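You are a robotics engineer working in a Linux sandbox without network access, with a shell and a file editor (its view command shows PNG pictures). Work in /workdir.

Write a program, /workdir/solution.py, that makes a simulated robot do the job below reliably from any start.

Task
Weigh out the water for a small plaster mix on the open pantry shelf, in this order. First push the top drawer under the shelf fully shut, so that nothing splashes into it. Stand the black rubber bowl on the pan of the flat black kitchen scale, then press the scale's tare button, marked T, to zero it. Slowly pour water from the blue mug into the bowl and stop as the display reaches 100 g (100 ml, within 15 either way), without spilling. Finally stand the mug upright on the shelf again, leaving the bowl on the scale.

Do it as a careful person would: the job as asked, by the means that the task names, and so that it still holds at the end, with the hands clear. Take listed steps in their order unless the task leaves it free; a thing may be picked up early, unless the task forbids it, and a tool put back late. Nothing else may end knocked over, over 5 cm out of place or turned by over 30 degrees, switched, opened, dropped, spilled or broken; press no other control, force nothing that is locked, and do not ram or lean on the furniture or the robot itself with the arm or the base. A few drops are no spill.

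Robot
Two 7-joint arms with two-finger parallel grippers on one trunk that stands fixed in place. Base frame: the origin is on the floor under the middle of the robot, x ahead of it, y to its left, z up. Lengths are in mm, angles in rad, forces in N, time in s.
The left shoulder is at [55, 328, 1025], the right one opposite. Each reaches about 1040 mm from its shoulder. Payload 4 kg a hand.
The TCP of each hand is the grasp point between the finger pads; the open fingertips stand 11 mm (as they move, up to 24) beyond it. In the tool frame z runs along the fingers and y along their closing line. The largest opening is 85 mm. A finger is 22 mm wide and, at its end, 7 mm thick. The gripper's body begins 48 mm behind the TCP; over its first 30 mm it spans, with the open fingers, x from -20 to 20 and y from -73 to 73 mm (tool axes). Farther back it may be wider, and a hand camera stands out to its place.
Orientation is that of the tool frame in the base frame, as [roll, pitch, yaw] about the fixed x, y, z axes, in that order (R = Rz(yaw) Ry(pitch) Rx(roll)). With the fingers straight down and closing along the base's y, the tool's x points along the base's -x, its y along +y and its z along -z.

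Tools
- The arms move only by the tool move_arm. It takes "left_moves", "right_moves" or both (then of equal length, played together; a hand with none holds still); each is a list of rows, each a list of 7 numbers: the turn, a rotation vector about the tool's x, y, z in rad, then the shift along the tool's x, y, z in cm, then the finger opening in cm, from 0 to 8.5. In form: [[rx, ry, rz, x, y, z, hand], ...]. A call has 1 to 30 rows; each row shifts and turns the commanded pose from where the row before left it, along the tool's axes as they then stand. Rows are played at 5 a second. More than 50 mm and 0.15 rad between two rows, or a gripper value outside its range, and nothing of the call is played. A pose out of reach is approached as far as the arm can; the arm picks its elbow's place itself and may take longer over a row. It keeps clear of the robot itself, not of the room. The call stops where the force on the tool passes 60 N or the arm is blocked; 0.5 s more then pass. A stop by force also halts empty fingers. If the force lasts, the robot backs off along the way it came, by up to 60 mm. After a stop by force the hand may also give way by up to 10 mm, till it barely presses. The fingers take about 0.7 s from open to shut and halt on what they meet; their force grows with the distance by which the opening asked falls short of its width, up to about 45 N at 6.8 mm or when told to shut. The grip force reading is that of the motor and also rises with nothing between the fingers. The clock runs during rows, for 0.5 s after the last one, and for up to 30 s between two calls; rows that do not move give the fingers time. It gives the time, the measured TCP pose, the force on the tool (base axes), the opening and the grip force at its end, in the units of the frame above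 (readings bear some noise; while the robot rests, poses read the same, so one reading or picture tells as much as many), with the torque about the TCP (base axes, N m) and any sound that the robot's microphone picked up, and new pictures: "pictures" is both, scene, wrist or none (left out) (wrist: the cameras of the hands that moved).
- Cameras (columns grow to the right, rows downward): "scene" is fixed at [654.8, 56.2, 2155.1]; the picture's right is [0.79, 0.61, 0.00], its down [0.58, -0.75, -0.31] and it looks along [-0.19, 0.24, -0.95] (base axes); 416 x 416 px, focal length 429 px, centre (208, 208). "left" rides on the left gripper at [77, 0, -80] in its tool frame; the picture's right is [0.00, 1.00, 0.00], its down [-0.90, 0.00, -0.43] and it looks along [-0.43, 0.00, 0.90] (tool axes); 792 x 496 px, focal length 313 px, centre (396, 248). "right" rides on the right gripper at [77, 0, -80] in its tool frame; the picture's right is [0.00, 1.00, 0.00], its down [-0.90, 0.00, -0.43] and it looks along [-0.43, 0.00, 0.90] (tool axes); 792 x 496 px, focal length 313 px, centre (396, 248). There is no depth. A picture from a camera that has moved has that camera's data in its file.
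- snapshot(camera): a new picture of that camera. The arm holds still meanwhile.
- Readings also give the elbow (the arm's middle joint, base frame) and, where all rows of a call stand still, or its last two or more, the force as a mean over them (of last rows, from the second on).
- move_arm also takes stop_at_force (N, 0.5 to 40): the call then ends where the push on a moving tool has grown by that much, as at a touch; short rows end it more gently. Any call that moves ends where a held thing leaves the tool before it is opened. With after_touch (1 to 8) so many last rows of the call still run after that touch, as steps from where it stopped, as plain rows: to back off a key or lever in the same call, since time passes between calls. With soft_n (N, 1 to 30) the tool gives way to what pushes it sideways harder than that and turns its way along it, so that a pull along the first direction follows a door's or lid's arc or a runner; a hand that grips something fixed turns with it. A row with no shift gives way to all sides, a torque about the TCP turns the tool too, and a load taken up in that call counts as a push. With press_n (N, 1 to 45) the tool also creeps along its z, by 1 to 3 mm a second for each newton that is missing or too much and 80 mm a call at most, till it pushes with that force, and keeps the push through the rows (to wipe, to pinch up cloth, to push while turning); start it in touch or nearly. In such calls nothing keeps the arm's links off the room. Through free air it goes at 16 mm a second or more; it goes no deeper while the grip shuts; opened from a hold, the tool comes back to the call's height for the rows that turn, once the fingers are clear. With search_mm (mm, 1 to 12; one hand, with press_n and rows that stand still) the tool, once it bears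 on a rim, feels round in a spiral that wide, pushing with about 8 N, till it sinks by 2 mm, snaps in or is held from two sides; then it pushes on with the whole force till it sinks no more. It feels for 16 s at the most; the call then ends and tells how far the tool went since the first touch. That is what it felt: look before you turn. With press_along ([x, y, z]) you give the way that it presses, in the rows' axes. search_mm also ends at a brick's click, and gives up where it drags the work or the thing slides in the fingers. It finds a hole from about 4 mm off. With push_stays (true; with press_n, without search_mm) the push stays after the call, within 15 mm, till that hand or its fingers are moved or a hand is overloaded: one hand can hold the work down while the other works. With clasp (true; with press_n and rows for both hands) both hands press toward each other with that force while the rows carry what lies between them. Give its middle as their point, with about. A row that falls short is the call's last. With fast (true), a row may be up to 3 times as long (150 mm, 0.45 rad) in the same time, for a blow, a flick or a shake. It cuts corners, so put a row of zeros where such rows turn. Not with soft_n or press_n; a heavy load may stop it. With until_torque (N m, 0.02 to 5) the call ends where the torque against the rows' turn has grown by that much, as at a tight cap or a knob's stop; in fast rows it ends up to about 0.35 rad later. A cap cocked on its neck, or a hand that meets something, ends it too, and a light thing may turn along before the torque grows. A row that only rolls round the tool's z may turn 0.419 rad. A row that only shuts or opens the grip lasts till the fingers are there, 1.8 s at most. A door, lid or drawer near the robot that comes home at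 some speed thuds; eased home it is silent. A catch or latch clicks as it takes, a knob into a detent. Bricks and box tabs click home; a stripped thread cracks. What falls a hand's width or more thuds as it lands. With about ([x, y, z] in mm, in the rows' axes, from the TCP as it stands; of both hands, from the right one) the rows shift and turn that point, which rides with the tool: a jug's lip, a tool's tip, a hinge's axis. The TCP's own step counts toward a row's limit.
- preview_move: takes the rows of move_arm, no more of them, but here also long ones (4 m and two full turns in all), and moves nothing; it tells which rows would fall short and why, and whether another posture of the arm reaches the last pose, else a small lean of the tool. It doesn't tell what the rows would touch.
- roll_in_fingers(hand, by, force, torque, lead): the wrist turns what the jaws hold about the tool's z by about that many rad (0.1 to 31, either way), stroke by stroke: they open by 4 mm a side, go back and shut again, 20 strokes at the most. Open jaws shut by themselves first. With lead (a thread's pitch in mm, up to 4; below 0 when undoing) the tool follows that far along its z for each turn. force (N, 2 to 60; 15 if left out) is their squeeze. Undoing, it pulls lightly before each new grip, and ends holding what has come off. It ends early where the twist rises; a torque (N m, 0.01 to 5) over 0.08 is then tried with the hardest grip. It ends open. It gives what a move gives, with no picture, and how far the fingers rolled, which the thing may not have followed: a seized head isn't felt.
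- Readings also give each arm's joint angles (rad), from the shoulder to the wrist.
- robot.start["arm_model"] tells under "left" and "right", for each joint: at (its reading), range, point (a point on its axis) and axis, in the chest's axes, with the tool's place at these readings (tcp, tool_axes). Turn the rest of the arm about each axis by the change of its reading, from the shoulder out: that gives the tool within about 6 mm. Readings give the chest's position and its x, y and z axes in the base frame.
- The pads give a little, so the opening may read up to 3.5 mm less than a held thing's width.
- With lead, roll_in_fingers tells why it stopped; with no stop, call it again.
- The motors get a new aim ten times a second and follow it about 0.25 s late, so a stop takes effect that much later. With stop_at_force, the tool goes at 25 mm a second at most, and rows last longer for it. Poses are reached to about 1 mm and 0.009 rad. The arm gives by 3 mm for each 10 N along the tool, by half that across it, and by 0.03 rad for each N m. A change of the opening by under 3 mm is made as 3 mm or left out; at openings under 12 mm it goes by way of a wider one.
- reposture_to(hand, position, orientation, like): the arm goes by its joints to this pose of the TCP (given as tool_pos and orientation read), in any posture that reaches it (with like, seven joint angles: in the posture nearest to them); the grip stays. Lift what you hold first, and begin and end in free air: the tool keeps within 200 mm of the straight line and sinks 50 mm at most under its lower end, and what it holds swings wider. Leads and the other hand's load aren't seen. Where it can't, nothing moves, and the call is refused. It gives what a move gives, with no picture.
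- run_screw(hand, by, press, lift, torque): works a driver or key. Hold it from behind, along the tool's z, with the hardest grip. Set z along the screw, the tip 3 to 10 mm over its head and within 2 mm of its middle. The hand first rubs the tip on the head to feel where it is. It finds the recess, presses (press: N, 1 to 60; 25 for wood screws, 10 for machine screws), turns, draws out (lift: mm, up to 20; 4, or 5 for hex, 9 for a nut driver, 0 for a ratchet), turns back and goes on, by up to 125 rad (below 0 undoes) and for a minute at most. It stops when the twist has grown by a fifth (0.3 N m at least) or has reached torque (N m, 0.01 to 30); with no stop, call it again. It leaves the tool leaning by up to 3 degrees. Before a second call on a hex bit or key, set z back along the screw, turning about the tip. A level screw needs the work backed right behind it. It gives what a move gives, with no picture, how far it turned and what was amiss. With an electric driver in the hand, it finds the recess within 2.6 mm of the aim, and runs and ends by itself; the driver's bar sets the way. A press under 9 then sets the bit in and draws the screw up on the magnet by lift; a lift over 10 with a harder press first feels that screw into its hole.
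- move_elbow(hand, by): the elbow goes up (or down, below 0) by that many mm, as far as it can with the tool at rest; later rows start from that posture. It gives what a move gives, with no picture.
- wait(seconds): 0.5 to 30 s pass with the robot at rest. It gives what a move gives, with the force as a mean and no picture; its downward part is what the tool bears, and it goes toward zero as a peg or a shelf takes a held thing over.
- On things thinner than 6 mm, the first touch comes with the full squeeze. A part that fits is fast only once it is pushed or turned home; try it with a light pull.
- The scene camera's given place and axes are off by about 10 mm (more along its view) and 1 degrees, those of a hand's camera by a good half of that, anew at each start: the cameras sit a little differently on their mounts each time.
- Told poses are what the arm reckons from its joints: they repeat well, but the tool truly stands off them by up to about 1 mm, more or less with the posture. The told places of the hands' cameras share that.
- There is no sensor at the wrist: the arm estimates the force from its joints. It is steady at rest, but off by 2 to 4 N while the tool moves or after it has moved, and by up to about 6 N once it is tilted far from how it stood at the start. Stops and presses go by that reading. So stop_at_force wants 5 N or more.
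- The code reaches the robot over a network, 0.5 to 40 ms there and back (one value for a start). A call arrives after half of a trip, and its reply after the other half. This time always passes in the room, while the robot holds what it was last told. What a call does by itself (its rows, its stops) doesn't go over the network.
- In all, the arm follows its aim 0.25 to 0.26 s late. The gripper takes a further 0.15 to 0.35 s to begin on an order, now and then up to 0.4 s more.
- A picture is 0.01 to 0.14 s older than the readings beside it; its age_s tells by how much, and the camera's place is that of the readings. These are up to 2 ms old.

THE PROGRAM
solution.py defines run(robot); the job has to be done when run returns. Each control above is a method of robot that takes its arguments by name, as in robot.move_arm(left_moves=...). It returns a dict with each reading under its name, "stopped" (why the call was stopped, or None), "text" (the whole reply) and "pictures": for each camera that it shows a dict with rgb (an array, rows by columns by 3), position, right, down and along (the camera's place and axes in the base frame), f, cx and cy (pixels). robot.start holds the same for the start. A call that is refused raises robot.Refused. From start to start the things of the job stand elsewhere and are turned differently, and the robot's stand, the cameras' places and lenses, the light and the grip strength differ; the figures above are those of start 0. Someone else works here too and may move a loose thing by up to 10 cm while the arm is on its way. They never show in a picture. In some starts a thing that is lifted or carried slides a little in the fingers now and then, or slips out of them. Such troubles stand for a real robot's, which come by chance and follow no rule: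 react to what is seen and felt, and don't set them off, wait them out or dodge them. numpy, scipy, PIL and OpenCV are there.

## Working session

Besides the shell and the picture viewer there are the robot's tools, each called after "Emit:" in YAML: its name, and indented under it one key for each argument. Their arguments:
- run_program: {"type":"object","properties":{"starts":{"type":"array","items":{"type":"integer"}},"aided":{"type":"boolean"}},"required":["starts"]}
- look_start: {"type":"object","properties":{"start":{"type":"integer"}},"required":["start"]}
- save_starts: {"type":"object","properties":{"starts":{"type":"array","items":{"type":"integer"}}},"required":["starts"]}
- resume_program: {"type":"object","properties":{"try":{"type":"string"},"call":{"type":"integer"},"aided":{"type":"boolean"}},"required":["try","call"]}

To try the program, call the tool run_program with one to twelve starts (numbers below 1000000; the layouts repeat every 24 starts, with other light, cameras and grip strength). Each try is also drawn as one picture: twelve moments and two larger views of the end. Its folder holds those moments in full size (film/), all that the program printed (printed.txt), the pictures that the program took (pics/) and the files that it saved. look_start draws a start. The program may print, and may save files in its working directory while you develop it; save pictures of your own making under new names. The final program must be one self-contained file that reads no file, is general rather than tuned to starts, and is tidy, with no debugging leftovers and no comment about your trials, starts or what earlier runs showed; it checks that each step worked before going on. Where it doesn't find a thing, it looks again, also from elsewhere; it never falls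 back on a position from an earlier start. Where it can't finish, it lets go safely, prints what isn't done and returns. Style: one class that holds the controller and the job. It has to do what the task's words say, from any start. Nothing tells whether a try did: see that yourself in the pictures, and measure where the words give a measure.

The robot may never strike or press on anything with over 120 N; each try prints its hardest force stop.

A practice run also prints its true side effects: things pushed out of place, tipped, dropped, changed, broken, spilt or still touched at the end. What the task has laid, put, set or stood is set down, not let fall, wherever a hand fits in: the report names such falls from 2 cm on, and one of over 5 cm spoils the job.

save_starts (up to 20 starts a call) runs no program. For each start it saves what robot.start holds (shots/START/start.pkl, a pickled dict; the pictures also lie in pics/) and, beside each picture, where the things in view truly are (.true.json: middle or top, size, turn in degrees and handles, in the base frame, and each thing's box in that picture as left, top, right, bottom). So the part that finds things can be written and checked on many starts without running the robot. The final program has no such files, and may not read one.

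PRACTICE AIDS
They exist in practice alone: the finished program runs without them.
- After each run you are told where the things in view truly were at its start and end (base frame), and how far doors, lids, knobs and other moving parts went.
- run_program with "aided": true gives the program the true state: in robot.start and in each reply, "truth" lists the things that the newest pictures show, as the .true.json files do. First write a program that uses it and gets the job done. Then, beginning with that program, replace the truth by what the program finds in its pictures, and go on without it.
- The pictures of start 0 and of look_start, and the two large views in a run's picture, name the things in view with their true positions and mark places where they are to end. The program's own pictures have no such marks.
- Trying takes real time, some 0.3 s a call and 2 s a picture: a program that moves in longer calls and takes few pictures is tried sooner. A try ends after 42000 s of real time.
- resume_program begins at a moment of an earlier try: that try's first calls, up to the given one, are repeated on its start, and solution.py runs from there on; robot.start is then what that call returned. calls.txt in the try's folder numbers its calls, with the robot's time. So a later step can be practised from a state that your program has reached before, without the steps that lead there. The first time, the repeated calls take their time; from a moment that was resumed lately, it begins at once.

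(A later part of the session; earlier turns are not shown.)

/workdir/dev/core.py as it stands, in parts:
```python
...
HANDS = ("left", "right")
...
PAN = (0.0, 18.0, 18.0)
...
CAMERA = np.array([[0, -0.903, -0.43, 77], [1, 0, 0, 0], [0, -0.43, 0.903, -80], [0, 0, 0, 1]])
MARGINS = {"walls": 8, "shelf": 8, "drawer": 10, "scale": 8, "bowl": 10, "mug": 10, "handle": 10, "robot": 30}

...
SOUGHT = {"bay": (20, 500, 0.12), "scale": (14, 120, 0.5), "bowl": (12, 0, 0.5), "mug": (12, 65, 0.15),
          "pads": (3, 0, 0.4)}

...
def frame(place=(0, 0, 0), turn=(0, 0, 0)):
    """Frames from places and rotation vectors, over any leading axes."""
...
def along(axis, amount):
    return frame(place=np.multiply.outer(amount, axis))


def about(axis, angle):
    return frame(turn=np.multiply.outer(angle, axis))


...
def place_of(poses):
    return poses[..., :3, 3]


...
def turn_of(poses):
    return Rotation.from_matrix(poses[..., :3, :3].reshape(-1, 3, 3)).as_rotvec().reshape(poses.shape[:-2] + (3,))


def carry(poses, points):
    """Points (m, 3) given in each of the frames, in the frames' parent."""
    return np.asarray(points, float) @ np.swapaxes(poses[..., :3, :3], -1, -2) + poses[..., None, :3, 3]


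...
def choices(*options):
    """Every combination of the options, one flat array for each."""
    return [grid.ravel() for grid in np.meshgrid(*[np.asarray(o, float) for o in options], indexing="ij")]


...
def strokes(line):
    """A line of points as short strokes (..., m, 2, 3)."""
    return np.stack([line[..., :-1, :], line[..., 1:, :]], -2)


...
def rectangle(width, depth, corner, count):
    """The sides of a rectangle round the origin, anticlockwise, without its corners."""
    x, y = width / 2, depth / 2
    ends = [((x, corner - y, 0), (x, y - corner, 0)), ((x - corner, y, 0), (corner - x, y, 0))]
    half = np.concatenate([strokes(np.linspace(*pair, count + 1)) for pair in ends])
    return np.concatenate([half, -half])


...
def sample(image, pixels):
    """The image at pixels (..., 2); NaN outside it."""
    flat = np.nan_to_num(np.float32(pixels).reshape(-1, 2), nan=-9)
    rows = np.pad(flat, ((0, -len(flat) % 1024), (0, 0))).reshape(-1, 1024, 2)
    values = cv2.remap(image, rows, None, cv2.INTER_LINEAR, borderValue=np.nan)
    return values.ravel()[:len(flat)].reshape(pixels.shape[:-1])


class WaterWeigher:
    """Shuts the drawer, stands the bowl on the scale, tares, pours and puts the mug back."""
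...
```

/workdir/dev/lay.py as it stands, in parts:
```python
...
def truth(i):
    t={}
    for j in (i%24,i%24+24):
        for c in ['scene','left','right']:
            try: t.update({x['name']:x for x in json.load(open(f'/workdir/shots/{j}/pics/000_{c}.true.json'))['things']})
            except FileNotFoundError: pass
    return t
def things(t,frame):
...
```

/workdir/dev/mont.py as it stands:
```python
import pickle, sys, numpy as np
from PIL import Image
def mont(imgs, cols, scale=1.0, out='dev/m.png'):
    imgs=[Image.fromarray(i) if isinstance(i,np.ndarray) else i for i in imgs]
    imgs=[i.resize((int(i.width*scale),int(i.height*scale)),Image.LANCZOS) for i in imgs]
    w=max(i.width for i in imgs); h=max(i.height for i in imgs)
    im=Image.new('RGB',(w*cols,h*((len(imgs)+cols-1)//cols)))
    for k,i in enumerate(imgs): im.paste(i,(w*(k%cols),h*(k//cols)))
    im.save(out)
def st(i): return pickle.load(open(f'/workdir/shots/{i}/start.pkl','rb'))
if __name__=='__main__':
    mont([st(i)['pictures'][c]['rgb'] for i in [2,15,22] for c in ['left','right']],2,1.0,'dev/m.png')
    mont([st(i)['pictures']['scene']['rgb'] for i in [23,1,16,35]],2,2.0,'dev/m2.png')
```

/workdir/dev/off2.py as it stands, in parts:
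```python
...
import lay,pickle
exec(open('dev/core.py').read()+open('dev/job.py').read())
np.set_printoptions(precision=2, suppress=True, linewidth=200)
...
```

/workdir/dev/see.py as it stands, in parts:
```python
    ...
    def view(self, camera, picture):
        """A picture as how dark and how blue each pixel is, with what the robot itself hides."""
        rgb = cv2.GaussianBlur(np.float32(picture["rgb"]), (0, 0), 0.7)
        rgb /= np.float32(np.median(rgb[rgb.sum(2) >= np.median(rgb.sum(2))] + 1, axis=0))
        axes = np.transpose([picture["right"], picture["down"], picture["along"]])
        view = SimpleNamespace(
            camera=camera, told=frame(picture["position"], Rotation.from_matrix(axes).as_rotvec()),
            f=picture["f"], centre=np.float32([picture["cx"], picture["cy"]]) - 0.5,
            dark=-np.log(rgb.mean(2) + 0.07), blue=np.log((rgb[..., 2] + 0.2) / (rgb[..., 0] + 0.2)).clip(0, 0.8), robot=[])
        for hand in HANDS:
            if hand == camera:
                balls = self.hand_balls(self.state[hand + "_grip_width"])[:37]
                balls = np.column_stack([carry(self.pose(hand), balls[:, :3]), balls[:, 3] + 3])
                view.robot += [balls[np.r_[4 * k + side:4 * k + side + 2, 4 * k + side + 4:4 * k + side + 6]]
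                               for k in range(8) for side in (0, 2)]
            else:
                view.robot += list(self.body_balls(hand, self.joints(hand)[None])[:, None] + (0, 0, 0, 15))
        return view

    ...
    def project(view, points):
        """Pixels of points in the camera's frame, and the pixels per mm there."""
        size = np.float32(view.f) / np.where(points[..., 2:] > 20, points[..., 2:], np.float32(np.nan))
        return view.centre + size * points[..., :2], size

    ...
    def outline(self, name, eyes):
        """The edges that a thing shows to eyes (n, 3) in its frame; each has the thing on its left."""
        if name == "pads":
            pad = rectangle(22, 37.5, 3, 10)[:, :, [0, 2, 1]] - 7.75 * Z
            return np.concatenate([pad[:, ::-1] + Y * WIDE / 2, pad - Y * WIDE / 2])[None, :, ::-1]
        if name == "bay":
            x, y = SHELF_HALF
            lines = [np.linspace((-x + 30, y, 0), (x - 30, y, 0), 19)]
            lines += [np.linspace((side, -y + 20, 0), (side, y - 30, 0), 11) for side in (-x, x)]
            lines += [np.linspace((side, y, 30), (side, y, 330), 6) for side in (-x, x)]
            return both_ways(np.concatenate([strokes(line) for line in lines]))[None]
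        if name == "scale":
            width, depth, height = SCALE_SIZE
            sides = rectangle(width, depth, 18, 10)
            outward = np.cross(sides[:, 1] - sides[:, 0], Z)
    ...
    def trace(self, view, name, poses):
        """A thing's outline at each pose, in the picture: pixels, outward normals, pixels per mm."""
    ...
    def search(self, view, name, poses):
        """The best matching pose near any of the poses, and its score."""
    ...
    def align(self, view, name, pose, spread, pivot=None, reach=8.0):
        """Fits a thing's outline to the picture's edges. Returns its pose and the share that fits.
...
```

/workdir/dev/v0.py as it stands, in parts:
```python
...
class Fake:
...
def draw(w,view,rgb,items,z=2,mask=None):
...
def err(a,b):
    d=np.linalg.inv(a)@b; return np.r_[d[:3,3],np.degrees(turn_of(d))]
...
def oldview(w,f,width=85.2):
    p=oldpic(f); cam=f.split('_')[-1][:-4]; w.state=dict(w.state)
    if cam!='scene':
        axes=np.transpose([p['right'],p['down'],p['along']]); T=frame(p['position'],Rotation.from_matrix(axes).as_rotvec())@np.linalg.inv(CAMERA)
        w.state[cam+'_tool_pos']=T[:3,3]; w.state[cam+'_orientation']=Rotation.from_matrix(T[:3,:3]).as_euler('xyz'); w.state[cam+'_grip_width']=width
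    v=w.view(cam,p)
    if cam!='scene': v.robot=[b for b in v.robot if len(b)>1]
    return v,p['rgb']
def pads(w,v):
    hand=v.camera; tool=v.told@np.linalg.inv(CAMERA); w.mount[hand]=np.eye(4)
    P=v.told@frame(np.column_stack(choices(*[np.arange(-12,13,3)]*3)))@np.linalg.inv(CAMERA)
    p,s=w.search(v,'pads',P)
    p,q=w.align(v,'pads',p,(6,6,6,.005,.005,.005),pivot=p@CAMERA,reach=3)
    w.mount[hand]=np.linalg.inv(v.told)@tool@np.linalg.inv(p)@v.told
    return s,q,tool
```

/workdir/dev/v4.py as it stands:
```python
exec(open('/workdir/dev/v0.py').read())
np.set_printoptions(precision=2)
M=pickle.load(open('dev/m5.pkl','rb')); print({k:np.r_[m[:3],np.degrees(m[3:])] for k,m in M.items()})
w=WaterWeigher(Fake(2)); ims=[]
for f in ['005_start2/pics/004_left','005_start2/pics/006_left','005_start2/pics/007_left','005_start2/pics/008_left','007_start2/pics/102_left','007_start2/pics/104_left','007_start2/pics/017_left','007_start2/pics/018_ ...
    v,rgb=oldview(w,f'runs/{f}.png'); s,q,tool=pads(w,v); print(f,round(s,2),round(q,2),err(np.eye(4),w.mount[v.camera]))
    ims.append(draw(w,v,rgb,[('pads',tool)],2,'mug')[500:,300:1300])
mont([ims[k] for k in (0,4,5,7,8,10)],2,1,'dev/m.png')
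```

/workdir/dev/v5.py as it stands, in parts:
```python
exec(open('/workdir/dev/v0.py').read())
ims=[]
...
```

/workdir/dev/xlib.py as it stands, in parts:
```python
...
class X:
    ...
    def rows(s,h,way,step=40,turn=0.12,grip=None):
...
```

View /workdir/dev/m.png

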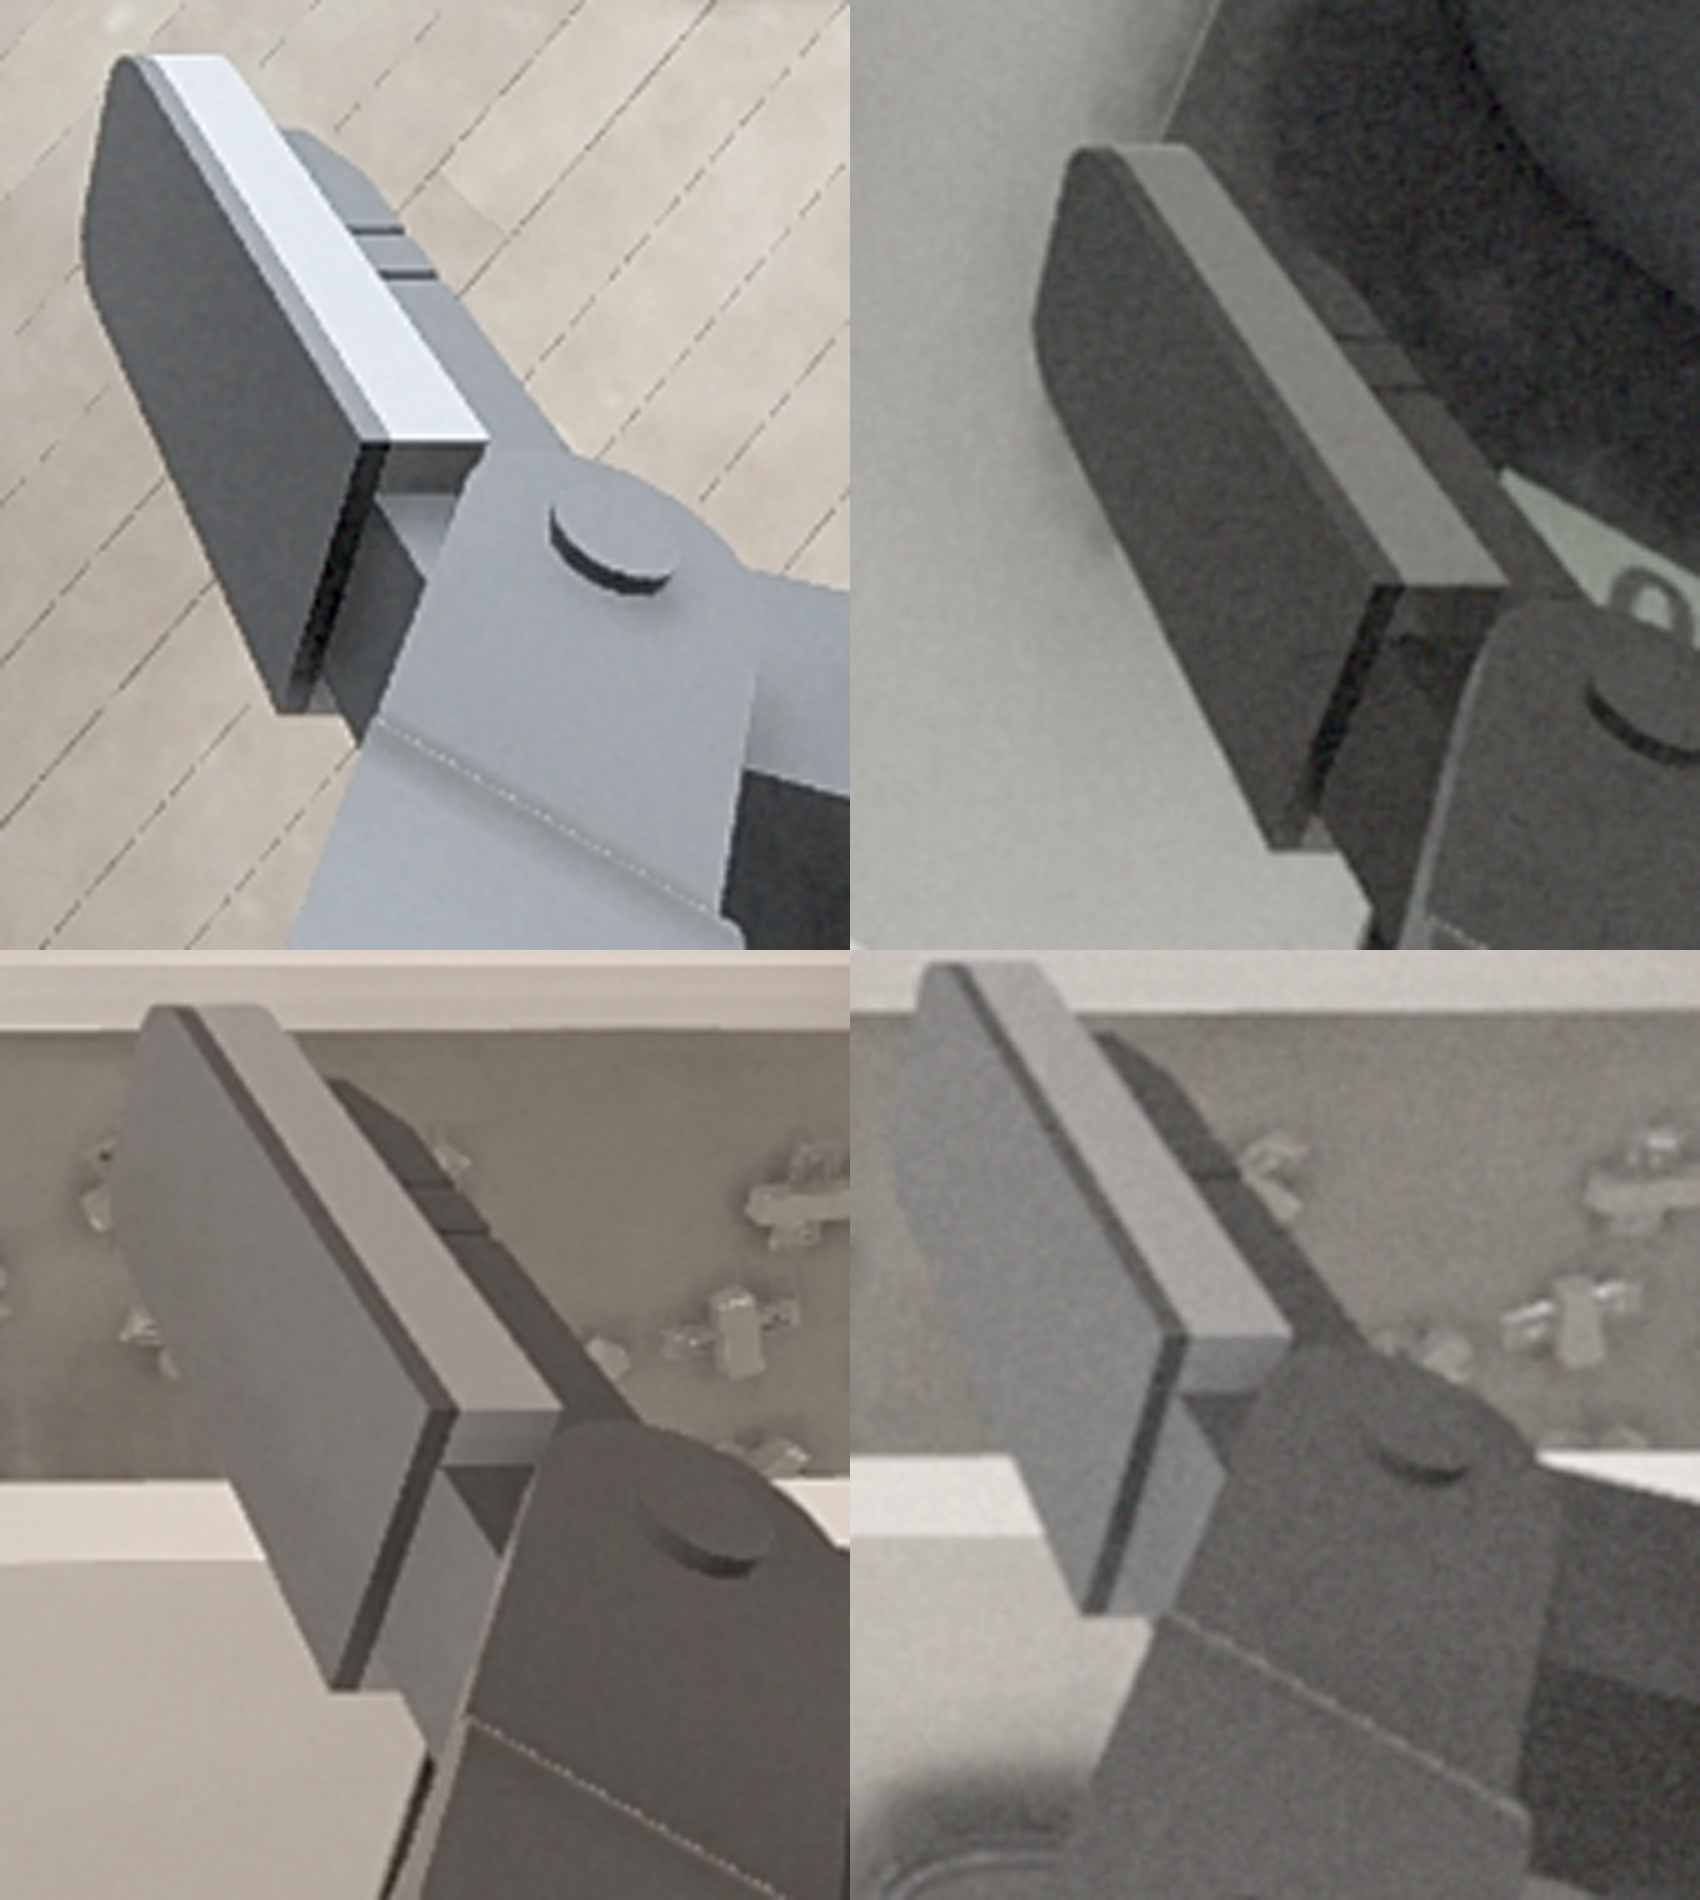

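```bash
cd /workdir && python3 - <<'E'
s=open('dev/see.py').read()
a=s.index("            pad = rectangle(22"); b=s.index('        if name == "bay":\n            x, y')
s=s[:a]+'''            pad = np.concatenate([strokes(np.linspace(start, end, count)) for start, end, count in PAD_EDGES])
            return np.concatenate([pad, pad[:, ::-1] * (1, -1, 1)])[None]
'''+s[b:]
s=s.replace('''                view.robot += [balls[np.r_[4 * k + side:4 * k + side + 2, 4 * k + side + 4:4 * k + side + 6]]
                               for k in range(8) for side in (0, 2)]
''','''                view.robot += [balls[k:k + 8:2] for k in range(32) if k % 4 < 2] + [balls[36:]]
''')
open('dev/see.py','w').write(s)
s=open('dev/core.py').read()
s=s.replace('''MARGINS =''','''# Edges of one open finger's pad in the tool frame, the darker side on their left.
PAD_EDGES = [((11, 43.8, -25), (11, 43.8, 8), 9), ((11, 50, 8), (11, 50, -25), 7), ((11, 49.5, -26.5), (11, 44.3, -26.5), 4),
             ((-9, 42.6, -26.5), (9, 42.6, -26.5), 7), ((-11, 42.6, 7), (-11, 42.6, -25), 9),
             ((8, 42.6, 11), (-8, 42.6, 11), 7), ((11, 49, 11), (11, 44, 11), 4)]
MARGINS =''').replace('"pads": (3, 0, 0.4)','"pads": (2, 0, 0.25)')
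open('dev/core.py','w').write(s)
s=open('dev/v0.py').read()
s=s.replace("reach=3)","reach=1.6)").replace("np.arange(-12,13,3)","np.arange(-12,13,2)")
open('dev/v0.py','w').write(s)
E
python3 dev/v4.py
```

```text
{'left': array([-5.6 , -1.59, -2.19,  0.35, -0.49,  0.1 ]), 'right': array([-1.23,  2.19, -6.14,  0.31, -0.09,  0.21])}
005_start2/pics/004_left 0.9 0.57 [-6.3  -3.27  0.4   0.03 -0.18  0.29]
005_start2/pics/006_left 0.8 0.59 [-6.1  -3.28  0.38  0.04 -0.25  0.34]
005_start2/pics/007_left 0.9 0.64 [-6.34 -2.52 -0.84  0.11 -0.3   0.07]
005_start2/pics/008_left 0.88 0.62 [-6.41 -2.58 -0.8   0.08 -0.28  0.02]
007_start2/pics/102_left 0.92 0.62 [-6.39 -3.17  0.39  0.1  -0.05  0.39]
007_start2/pics/104_left 0.94 0.64 [-6.4  -3.26  0.35  0.05 -0.06  0.38]
007_start2/pics/017_left 0.84 0.57 [-6.51 -2.59 -0.85  0.08 -0.25 -0.03]
007_start2/pics/018_right 0.82 0.36 [-0.51  1.69 -4.48  0.17  0.09  0.48]
005_start2/pics/023_right 0.89 0.57 [-0.09  2.38 -2.27  0.04 -0.12  0.17]
005_start2/pics/024_right 0.69 0.38 [-0.05  1.56 -2.57 -0.04 -0.25 -0.33]
005_start2/pics/015_right 0.78 0.54 [-0.41  2.33 -2.18 -0.03  0.04  0.11]
005_start2/pics/019_right 0.71 0.51 [-0.44  2.43 -2.23  0.02  0.04  0.09]
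```

View /workdir/dev/m.png

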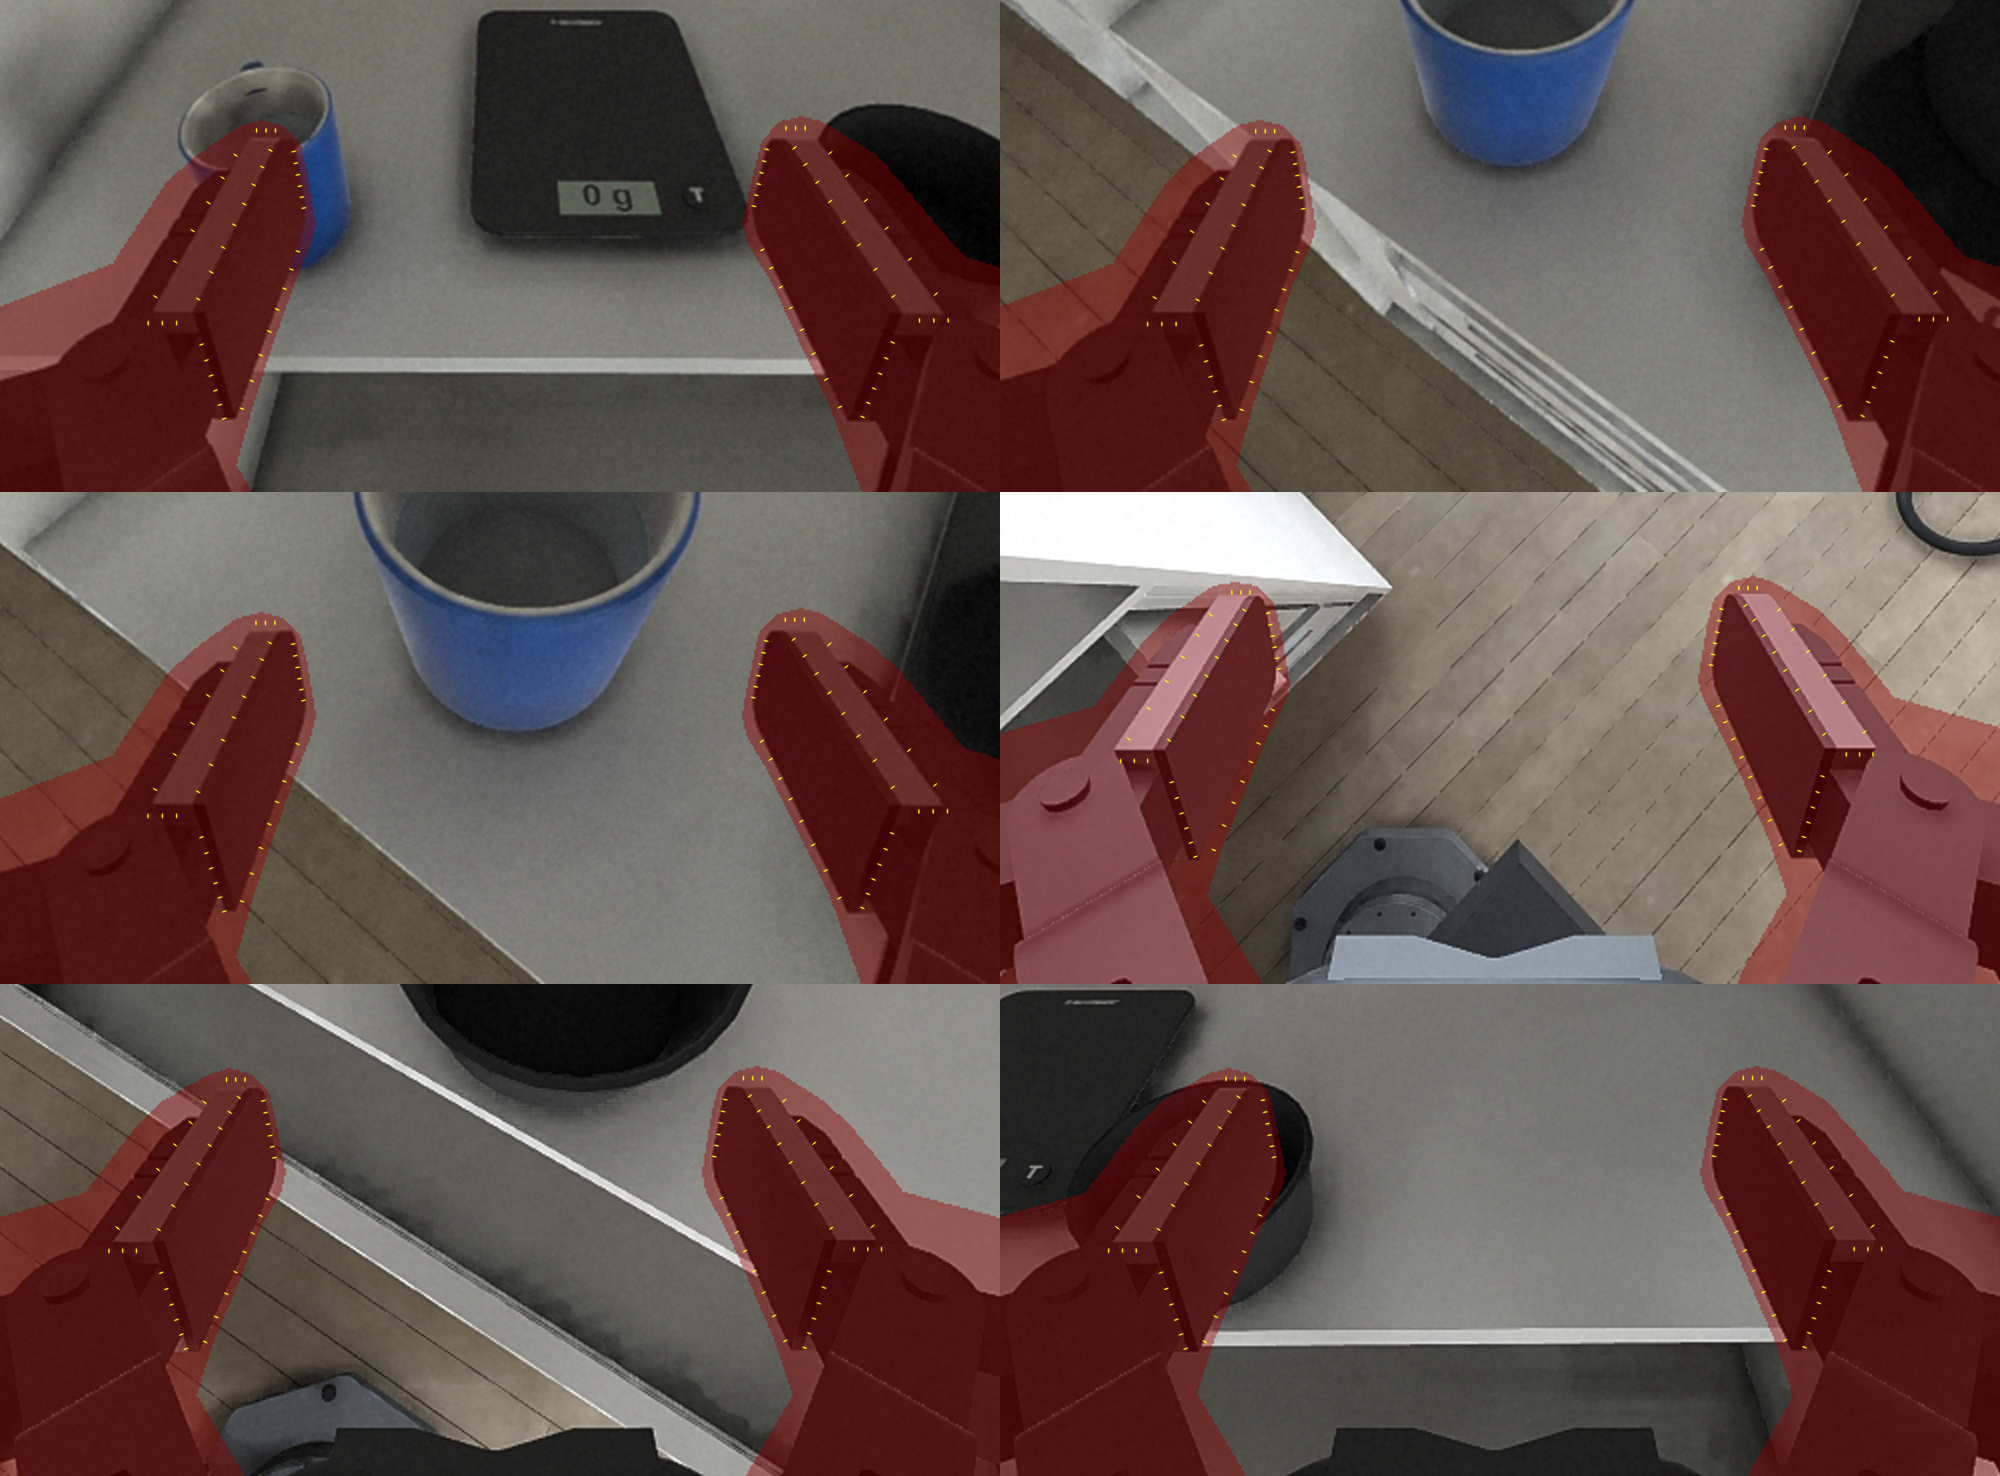

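```bash
cd /workdir && cat > dev/v6.py <<'E'
exec(open('/workdir/dev/v0.py').read())
np.set_printoptions(precision=2)
def edges_of(g):
    y0,y1,y2,xt,xb,zb,zt,zu,sl=g
    E=[((xt,y1,-24),(xt,y1,6),9),((xt,y2,6),(xt,y2,-24),7),((xt,y2-.5,zb),(xt,y1+.5,zb),4),((-9,y0,zb),(9,y0,zb),7),((xb,y0,6),(xb,y0,-24),9),((7,y0,zt),(-7,y0,zt),7),((xt,y2-1,zu),(xt,y1,zu),4)]
    return [((a[0],a[1]+sl*a[2]/100,a[2]),(b[0],b[1]+sl*b[2]/100,b[2]),n) for a,b,n in E]
g=np.array([42.6,43.8,48.9,11,-11,-26,11,10,0]); views=[]
for i in range(40):
    for h in HANDS:
        w=WaterWeigher(Fake(i)); views.append((w,w.view(h,w.state['pictures'][h])))
for it in range(3):
    PAD_EDGES=edges_of(g); rows=[]; Q=[]
    for w,v in views:
        s,q,tool=pads(w,v); Q.append((s,q))
        m,n,sz,L=(p[0] for p in w.trace(v,'pads',tool[None])); off=np.linspace(-3.5,3.5,57); ac=m[:,None]+off[:,None]*n[:,None]; t=n[:,None,::-1]*(1,-1)
        d=np.nan_to_num(np.mean([sample(v.dark,ac+k*t-n[:,None])-sample(v.dark,ac+k*t+n[:,None]) for k in (-1.5,0,1.5)],0))
        ok=(d.max(1)>.08)&(np.abs(d.argmax(1)-28)<27); e=ac[np.arange(len(m)),d.argmax(1)]
        rows.append((w,v,ok,e[ok],n[ok],np.r_[place_of(w.mount[v.camera])/3.5,turn_of(w.mount[v.camera])/.005]))
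    Q=np.array(Q); print('scores',np.percentile(Q,[0,10,50],axis=0).T)
    def res(g,k,mm,P):
        w,v,ok,e,n,_=rows[k]; inv=np.linalg.inv(CAMERA@frame(mm[:3]*3.5,mm[3:]*.005))
        return np.r_[((w.project(v,carry(inv,P[ok]))[0]-e)*n).sum(1)/.5,mm]
    def f(x):
        global PAD_EDGES
        PAD_EDGES=edges_of(x[:9]); P=w.outline('pads',None)[0].mean(1)
        return np.concatenate([res(x[:9],k,x[9+6*k:15+6*k],P) for k in range(len(rows))])
    x0=np.concatenate([g]+[r[5] for r in rows]); N=[r[2].sum()+6 for r in rows]; S=np.zeros((sum(N),len(x0)),bool); S[:,:9]=1; a=0
    for k,nn in enumerate(N): S[a:a+nn,9+6*k:15+6*k]=1; a+=nn
    isdata=np.concatenate([np.r_[np.ones(nn-6),np.zeros(6)] for nn in N])>0
    def ff(x):
        r=f(x); return np.where(isdata,np.sign(r)*np.sqrt(np.log1p(r*r)),r)
    r=least_squares(ff,x0,jac_sparsity=S,max_nfev=40,tr_options={'atol':1e-10,'btol':1e-10,'maxiter':3000}); g=r.x[:9]; M=r.x[9:].reshape(-1,6)*[3.5,3.5,3.5,.286,.286,.286]
    print(g,np.median(np.abs(f(r.x)[isdata]))*.5,M.mean(0),M.std(0),flush=True)
E
python3 dev/v6.py
```

```text
scores [[0.62 0.77 0.84]
 [0.57 0.65 0.7 ]]
[ 42.78  43.02  48.17  12.39 -11.12 -27.76  11.12   5.63  -0.07] 0.1534693631267376 [0.11 0.22 0.54 0.03 0.04 0.04] [3.1  3.64 6.   0.21 0.29 0.31]
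scores [[0.68 0.74 0.85]
 [0.74 0.8  0.89]]
[ 13.82  13.83  15.5   56.16  48.46 -63.12 -50.48 -52.37  -0.09] 0.1516131577593427 [0.03 0.1  0.14 0.12 0.05 0.04] [1.04 1.18 1.94 0.25 0.29 0.32]
scores [[0.02 0.12 0.25]
 [0.09 0.16 0.23]]
[ 13.84  13.85  15.42  56.16  48.47 -63.13 -50.48 -52.35  -0.08] 0.29122789788152936 [-1.68  0.88  1.44  0.02 -0.    0.02] [5.16 4.36 4.11 0.08 0.11 0.16]
```

```bash
cd /workdir && sed -i 's/    y0,y1,y2,xt,xb,zb,zt,zu,sl=g/    y0,y1,y2,xt,xb,zb,zt,zu,sl=g; y0,xt,xb=42.6,11,-11/; s/for it in range(3)/for it in range(2)/' dev/v6.py && python3 dev/v6.py
```

```text
scores [[0.62 0.77 0.84]
 [0.57 0.65 0.7 ]]
[ 42.6   43.78  49.02  11.   -11.   -27.83  10.83   7.29  -0.07] 0.16283056590229128 [0.13 0.53 0.59 0.05 0.04 0.04] [3.31 3.65 5.98 0.18 0.25 0.29]
scores [[0.69 0.76 0.85]
 [0.62 0.75 0.84]]
[ 42.6   43.8   49.04  11.   -11.   -28.39  10.36   6.7   -0.13] 0.15639773082627362 [0.12 0.58 0.26 0.   0.05 0.05] [3.23 3.73 6.02 0.16 0.28 0.32]
```

```bash
cd /workdir && python3 - <<'E'
s=open('dev/core.py').read()
a=s.index("PAD_EDGES ="); b=s.index("MARGINS =")
s=s[:a]+'''PAD_EDGES = [((11, 43.8, -25), (11, 43.8, 5), 9), ((11, 49, 5), (11, 49, -25), 7),
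             ((11, 48.5, -27.8), (11, 44.3, -27.8), 4), ((-9, 42.6, -27.8), (9, 42.6, -27.8), 7),
             ((-11, 42.6, 5), (-11, 42.6, -25), 9), ((6, 42.6, 10.8), (-6, 42.6, 10.8), 7),
             ((11, 48, 7.3), (11, 44, 7.3), 4)]
'''+s[b:]
open('dev/core.py','w').write(s)
s=open('dev/v0.py').read()
s=s.replace("""    P=v.told@frame(np.column_stack(choices(*[np.arange(-12,13,2)]*3)))@np.linalg.inv(CAMERA)
    p,s=w.search(v,'pads',P)
    p,q=w.align(v,'pads',p,(6,6,6,.005,.005,.005),pivot=p@CAMERA,reach=1.6)""","""    P=v.told@frame(np.column_stack(choices(np.arange(-12,13,1.5),np.arange(-12,13,1.5),np.arange(-20,21,2.5))))@np.linalg.inv(CAMERA)
    p,s=w.search(v,'pads',P)
    p,q=w.align(v,'pads',p,(4,4,6,.005,.005,.005),pivot=p@CAMERA,reach=1.6)""")
open('dev/v0.py','w').write(s)
E
sed -i 's/"pads": (2, 0, 0.25)/"pads": (1.5, 0, 0.25)/' dev/core.py; python3 dev/v4.py; cat > dev/v7.py <<'E'
exec(open('/workdir/dev/v0.py').read())
w=WaterWeigher(Fake(2)); ims=[]; T0=lay.things(lay.truth(2),frame)
for f in ['005_start2/pics/007_left','005_start2/pics/015_right']: pads(w,oldview(w,f'runs/{f}.png')[0])
on=dict(T0); on['bowl']=frame(carry(T0['scale'],[PAN])[0])
for f,width,T in [('005_start2/pics/004_left',85,T0),('005_start2/pics/006_left',85,T0),('005_start2/pics/007_left',85,T0),('005_start2/pics/008_left',85,T0),('005_start2/pics/015_right',85,T0),('005_start2/pics/023_right',85,T0),('007_start2/pics/055_left',34,T0),('007_start2/pics/057_left',34,T0),('007_start2/pics/073_left',34,on),('007_start2/pics/085_left',0,on),('007_start2/pics/088_left',0,on),('007_start2/pics/102_left',85,on),('007_start2/pics/104_left',85,on),('007_start2/pics/111_right',85,on),('007_start2/pics/171_left',85,on)]:
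    v,rgb=oldview(w,f'runs/{f}.png',width); w.things=dict(T); out=f[-9:]; items=[]
    for name in ('bay','mug','bowl','scale'):
        reach,radius,_=SOUGHT[name]; t0=time.time()
        if name=='bay': p,s=T[name],0
        else:
            u,d,yaw=choices(np.arange(-130,131,1.4*reach),np.arange(-130,131,1.4*reach),np.linspace(0,2*np.pi,int(radius*3/reach)//4*4+1)[:-1] if radius else (0,))
            p,s=w.search(v,name,T[name]@along(X,u)@along(Y,d)@about(Z,yaw))
        p,q=w.align(v,name,p,(10,10,1,.003,.003,.01 if name=='bay' else .2),reach=16 if name=='bay' else 6); items.append((name,p))
        e=np.linalg.inv(T['bay'])@p-np.linalg.inv(T['bay'])@T[name]; out+=f' | {name} {s:.2f} {q:.2f} {np.r_[e[:3,3],err(T[name],p)[5]]}'
    print(out,flush=True); ims.append(draw(w,v,rgb,items,1))
mont(ims,3,.83,'dev/m.png')
E
python3 dev/v7.py
```

```text
{'left': array([-5.6 , -1.59, -2.19,  0.35, -0.49,  0.1 ]), 'right': array([-1.23,  2.19, -6.14,  0.31, -0.09,  0.21])}
005_start2/pics/004_left 0.94 0.91 [-5.96 -2.48 -0.85  0.14 -0.41  0.2 ]
005_start2/pics/006_left 0.84 0.86 [-6.11 -2.43 -0.9   0.13 -0.34  0.16]
005_start2/pics/007_left 0.95 0.89 [-5.99 -2.37 -0.96  0.17 -0.41  0.18]
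005_start2/pics/008_left 0.86 0.8 [-6.16 -2.41 -0.89  0.15 -0.3   0.21]
007_start2/pics/102_left 0.94 0.89 [-5.89 -2.47 -0.81  0.14 -0.4   0.27]
007_start2/pics/104_left 0.96 0.89 [-5.83 -2.38 -0.95  0.17 -0.45  0.24]
007_start2/pics/017_left 0.84 0.86 [-6.05 -2.36 -0.96  0.17 -0.39  0.1 ]
007_start2/pics/018_right 0.78 0.75 [-0.3   3.43 -3.63  0.23 -0.04  0.05]
005_start2/pics/023_right 0.92 0.9 [-0.02  3.22 -3.54  0.15 -0.11  0.24]
005_start2/pics/024_right 0.68 0.74 [ 0.28  3.32 -3.52  0.21 -0.34  0.1 ]
005_start2/pics/015_right 0.81 0.69 [-0.42  3.14 -3.48  0.07  0.07  0.16]
005_start2/pics/019_right 0.71 0.7 [-0.46  3.13 -3.47  0.08  0.11  0.2 ]
/004_left | bay 0.00 0.84 [ 0.5  1.  -0.2 -0.2] | mug 0.29 0.30 [  -1.7    4.1    0.  -173.5] | bowl 0.34 0.26 [1.  1.2 0.5 0.1] | scale 0.98 0.87 [ 0.6  0.6 -1.4 -0.1]
/006_left | bay 0.00 0.53 [ 1.   0.6  0.  -0.2] | mug 0.75 0.67 [-0.2  3.   1.2  0.5] | bowl 0.39 0.29 [-1.9 -0.   0.2 -0.5] | scale 0.69 0.35 [  1.8   1.   -1.5 179.9]
/007_left | bay 0.00 0.15 [-1.3  0.   0.  -0. ] | mug 0.87 0.74 [-0.1  1.8  4.3 -0.6] | bowl 0.25 0.22 [-4.7 -0.3  0.3  0. ] | scale 0.96 0.95 [-0.3 -0.1 -0.5 -0.2]
/008_left | bay 0.00 0.00 [0. 0. 0. 0.] | mug 0.34 0.33 [  -2.2    2.    -0.1 -145.3] | bowl 0.47 0.32 [-1.3  2.4  2.  -0.6] | scale 0.95 0.93 [-0.1  0.8 -0.8 -0.1]
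015_right | bay 0.00 0.82 [ 3.   0.2 -1.4  0. ] | mug 0.11 0.08 [   4.8   -1.6    0.1 -148.5] | bowl 0.41 0.27 [ 5.4 -1.   0.5  0.5] | scale 0.68 0.75 [ 5.7 -1.9 -0.9 -0.5]
023_right | bay 0.00 0.07 [10.8 -0.5 -0.3  0.2] | mug 0.52 0.50 [ 3.8  0.  -1.2 67.9] | bowl 0.98 0.41 [2.4 2.8 0.2 0.2] | scale 0.93 0.75 [ 3.6 -1.3 -1.2 -0.1]
/055_left | bay 0.00 0.00 [0. 0. 0. 0.] | mug 0.25 0.23 [-1.   2.4 -0.  64.6] | bowl 0.85 0.36 [2.9 2.  0.4 0. ] | scale 0.95 0.72 [ 1.   0.2  0.8 -0. ]
/057_left | bay 0.00 0.00 [0. 0. 0. 0.] | mug 0.08 0.09 [ 87.9 -17.2  -0.   19.9] | bowl 0.75 0.33 [3.1 1.6 1.5 0. ] | scale 0.67 0.47 [ 2.7  0.3  1.5 -0.7]
/073_left | bay 0.00 0.07 [-3.7  4.   0.1 -0. ] | mug 0.26 0.11 [23.8 23.3 -0.1 27.6] | bowl 0.85 0.36 [-4.3  2.4  1.6  0.1] | scale 0.51 0.50 [-0.6  0.4 -0.9  0.3]
/085_left | bay 0.00 0.00 [0. 0. 0. 0.] | mug 0.33 0.30 [-2.1  2.  -0.1 81.9] | bowl 0.88 0.39 [-3.2  1.7  2.2 -0.3] | scale 0.64 0.63 [-0.3  0.8 -1.1 -0.1]
/088_left | bay 0.00 0.00 [0. 0. 0. 0.] | mug 0.00 0.00 [-114.3  -36.     0.   -34.1] | bowl 0.51 0.21 [ 13.1 -15.7   0.5   1.5] | scale 0.42 0.40 [-0.4  0.  -0.5 -0.1]
/102_left | bay 0.00 0.40 [-0.2  4.3  0.1 -0. ] | mug 0.77 0.61 [-0.8  3.   0.8  2.1] | bowl 0.56 0.26 [-5.  -1.1  2.  -0.8] | scale 0.20 0.17 [28.8 24.9 -0.2 89.8]
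/104_left | bay 0.00 0.35 [-0.2  4.8  0.1 -0. ] | mug 0.79 0.87 [-0.4  2.3  2.2  2. ] | bowl 0.36 0.16 [-4.4  0.4  0.6 -0.3] | scale 0.20 0.18 [30.7 24.6 -0.1 89.7]
111_right | bay 0.00 0.05 [ 0.  -0.1 -0.  -0. ] | mug 0.33 0.33 [   7.4   -0.9   -0.1 -116.1] | bowl 0.43 0.18 [ 56.3 -47.8   0.6  -0.5] | scale 0.78 0.58 [ 5.1 -1.8 -0.4 -0.7]
/171_left | bay 0.00 0.40 [-0.6  5.5  0.1  0.1] | mug 0.75 0.62 [-1.8  1.6  0.5  6.6] | bowl 0.43 0.26 [-41.9 -36.8   0.4  -0.6] | scale 0.20 0.17 [28.8 24.7 -0.1 89.8]
```

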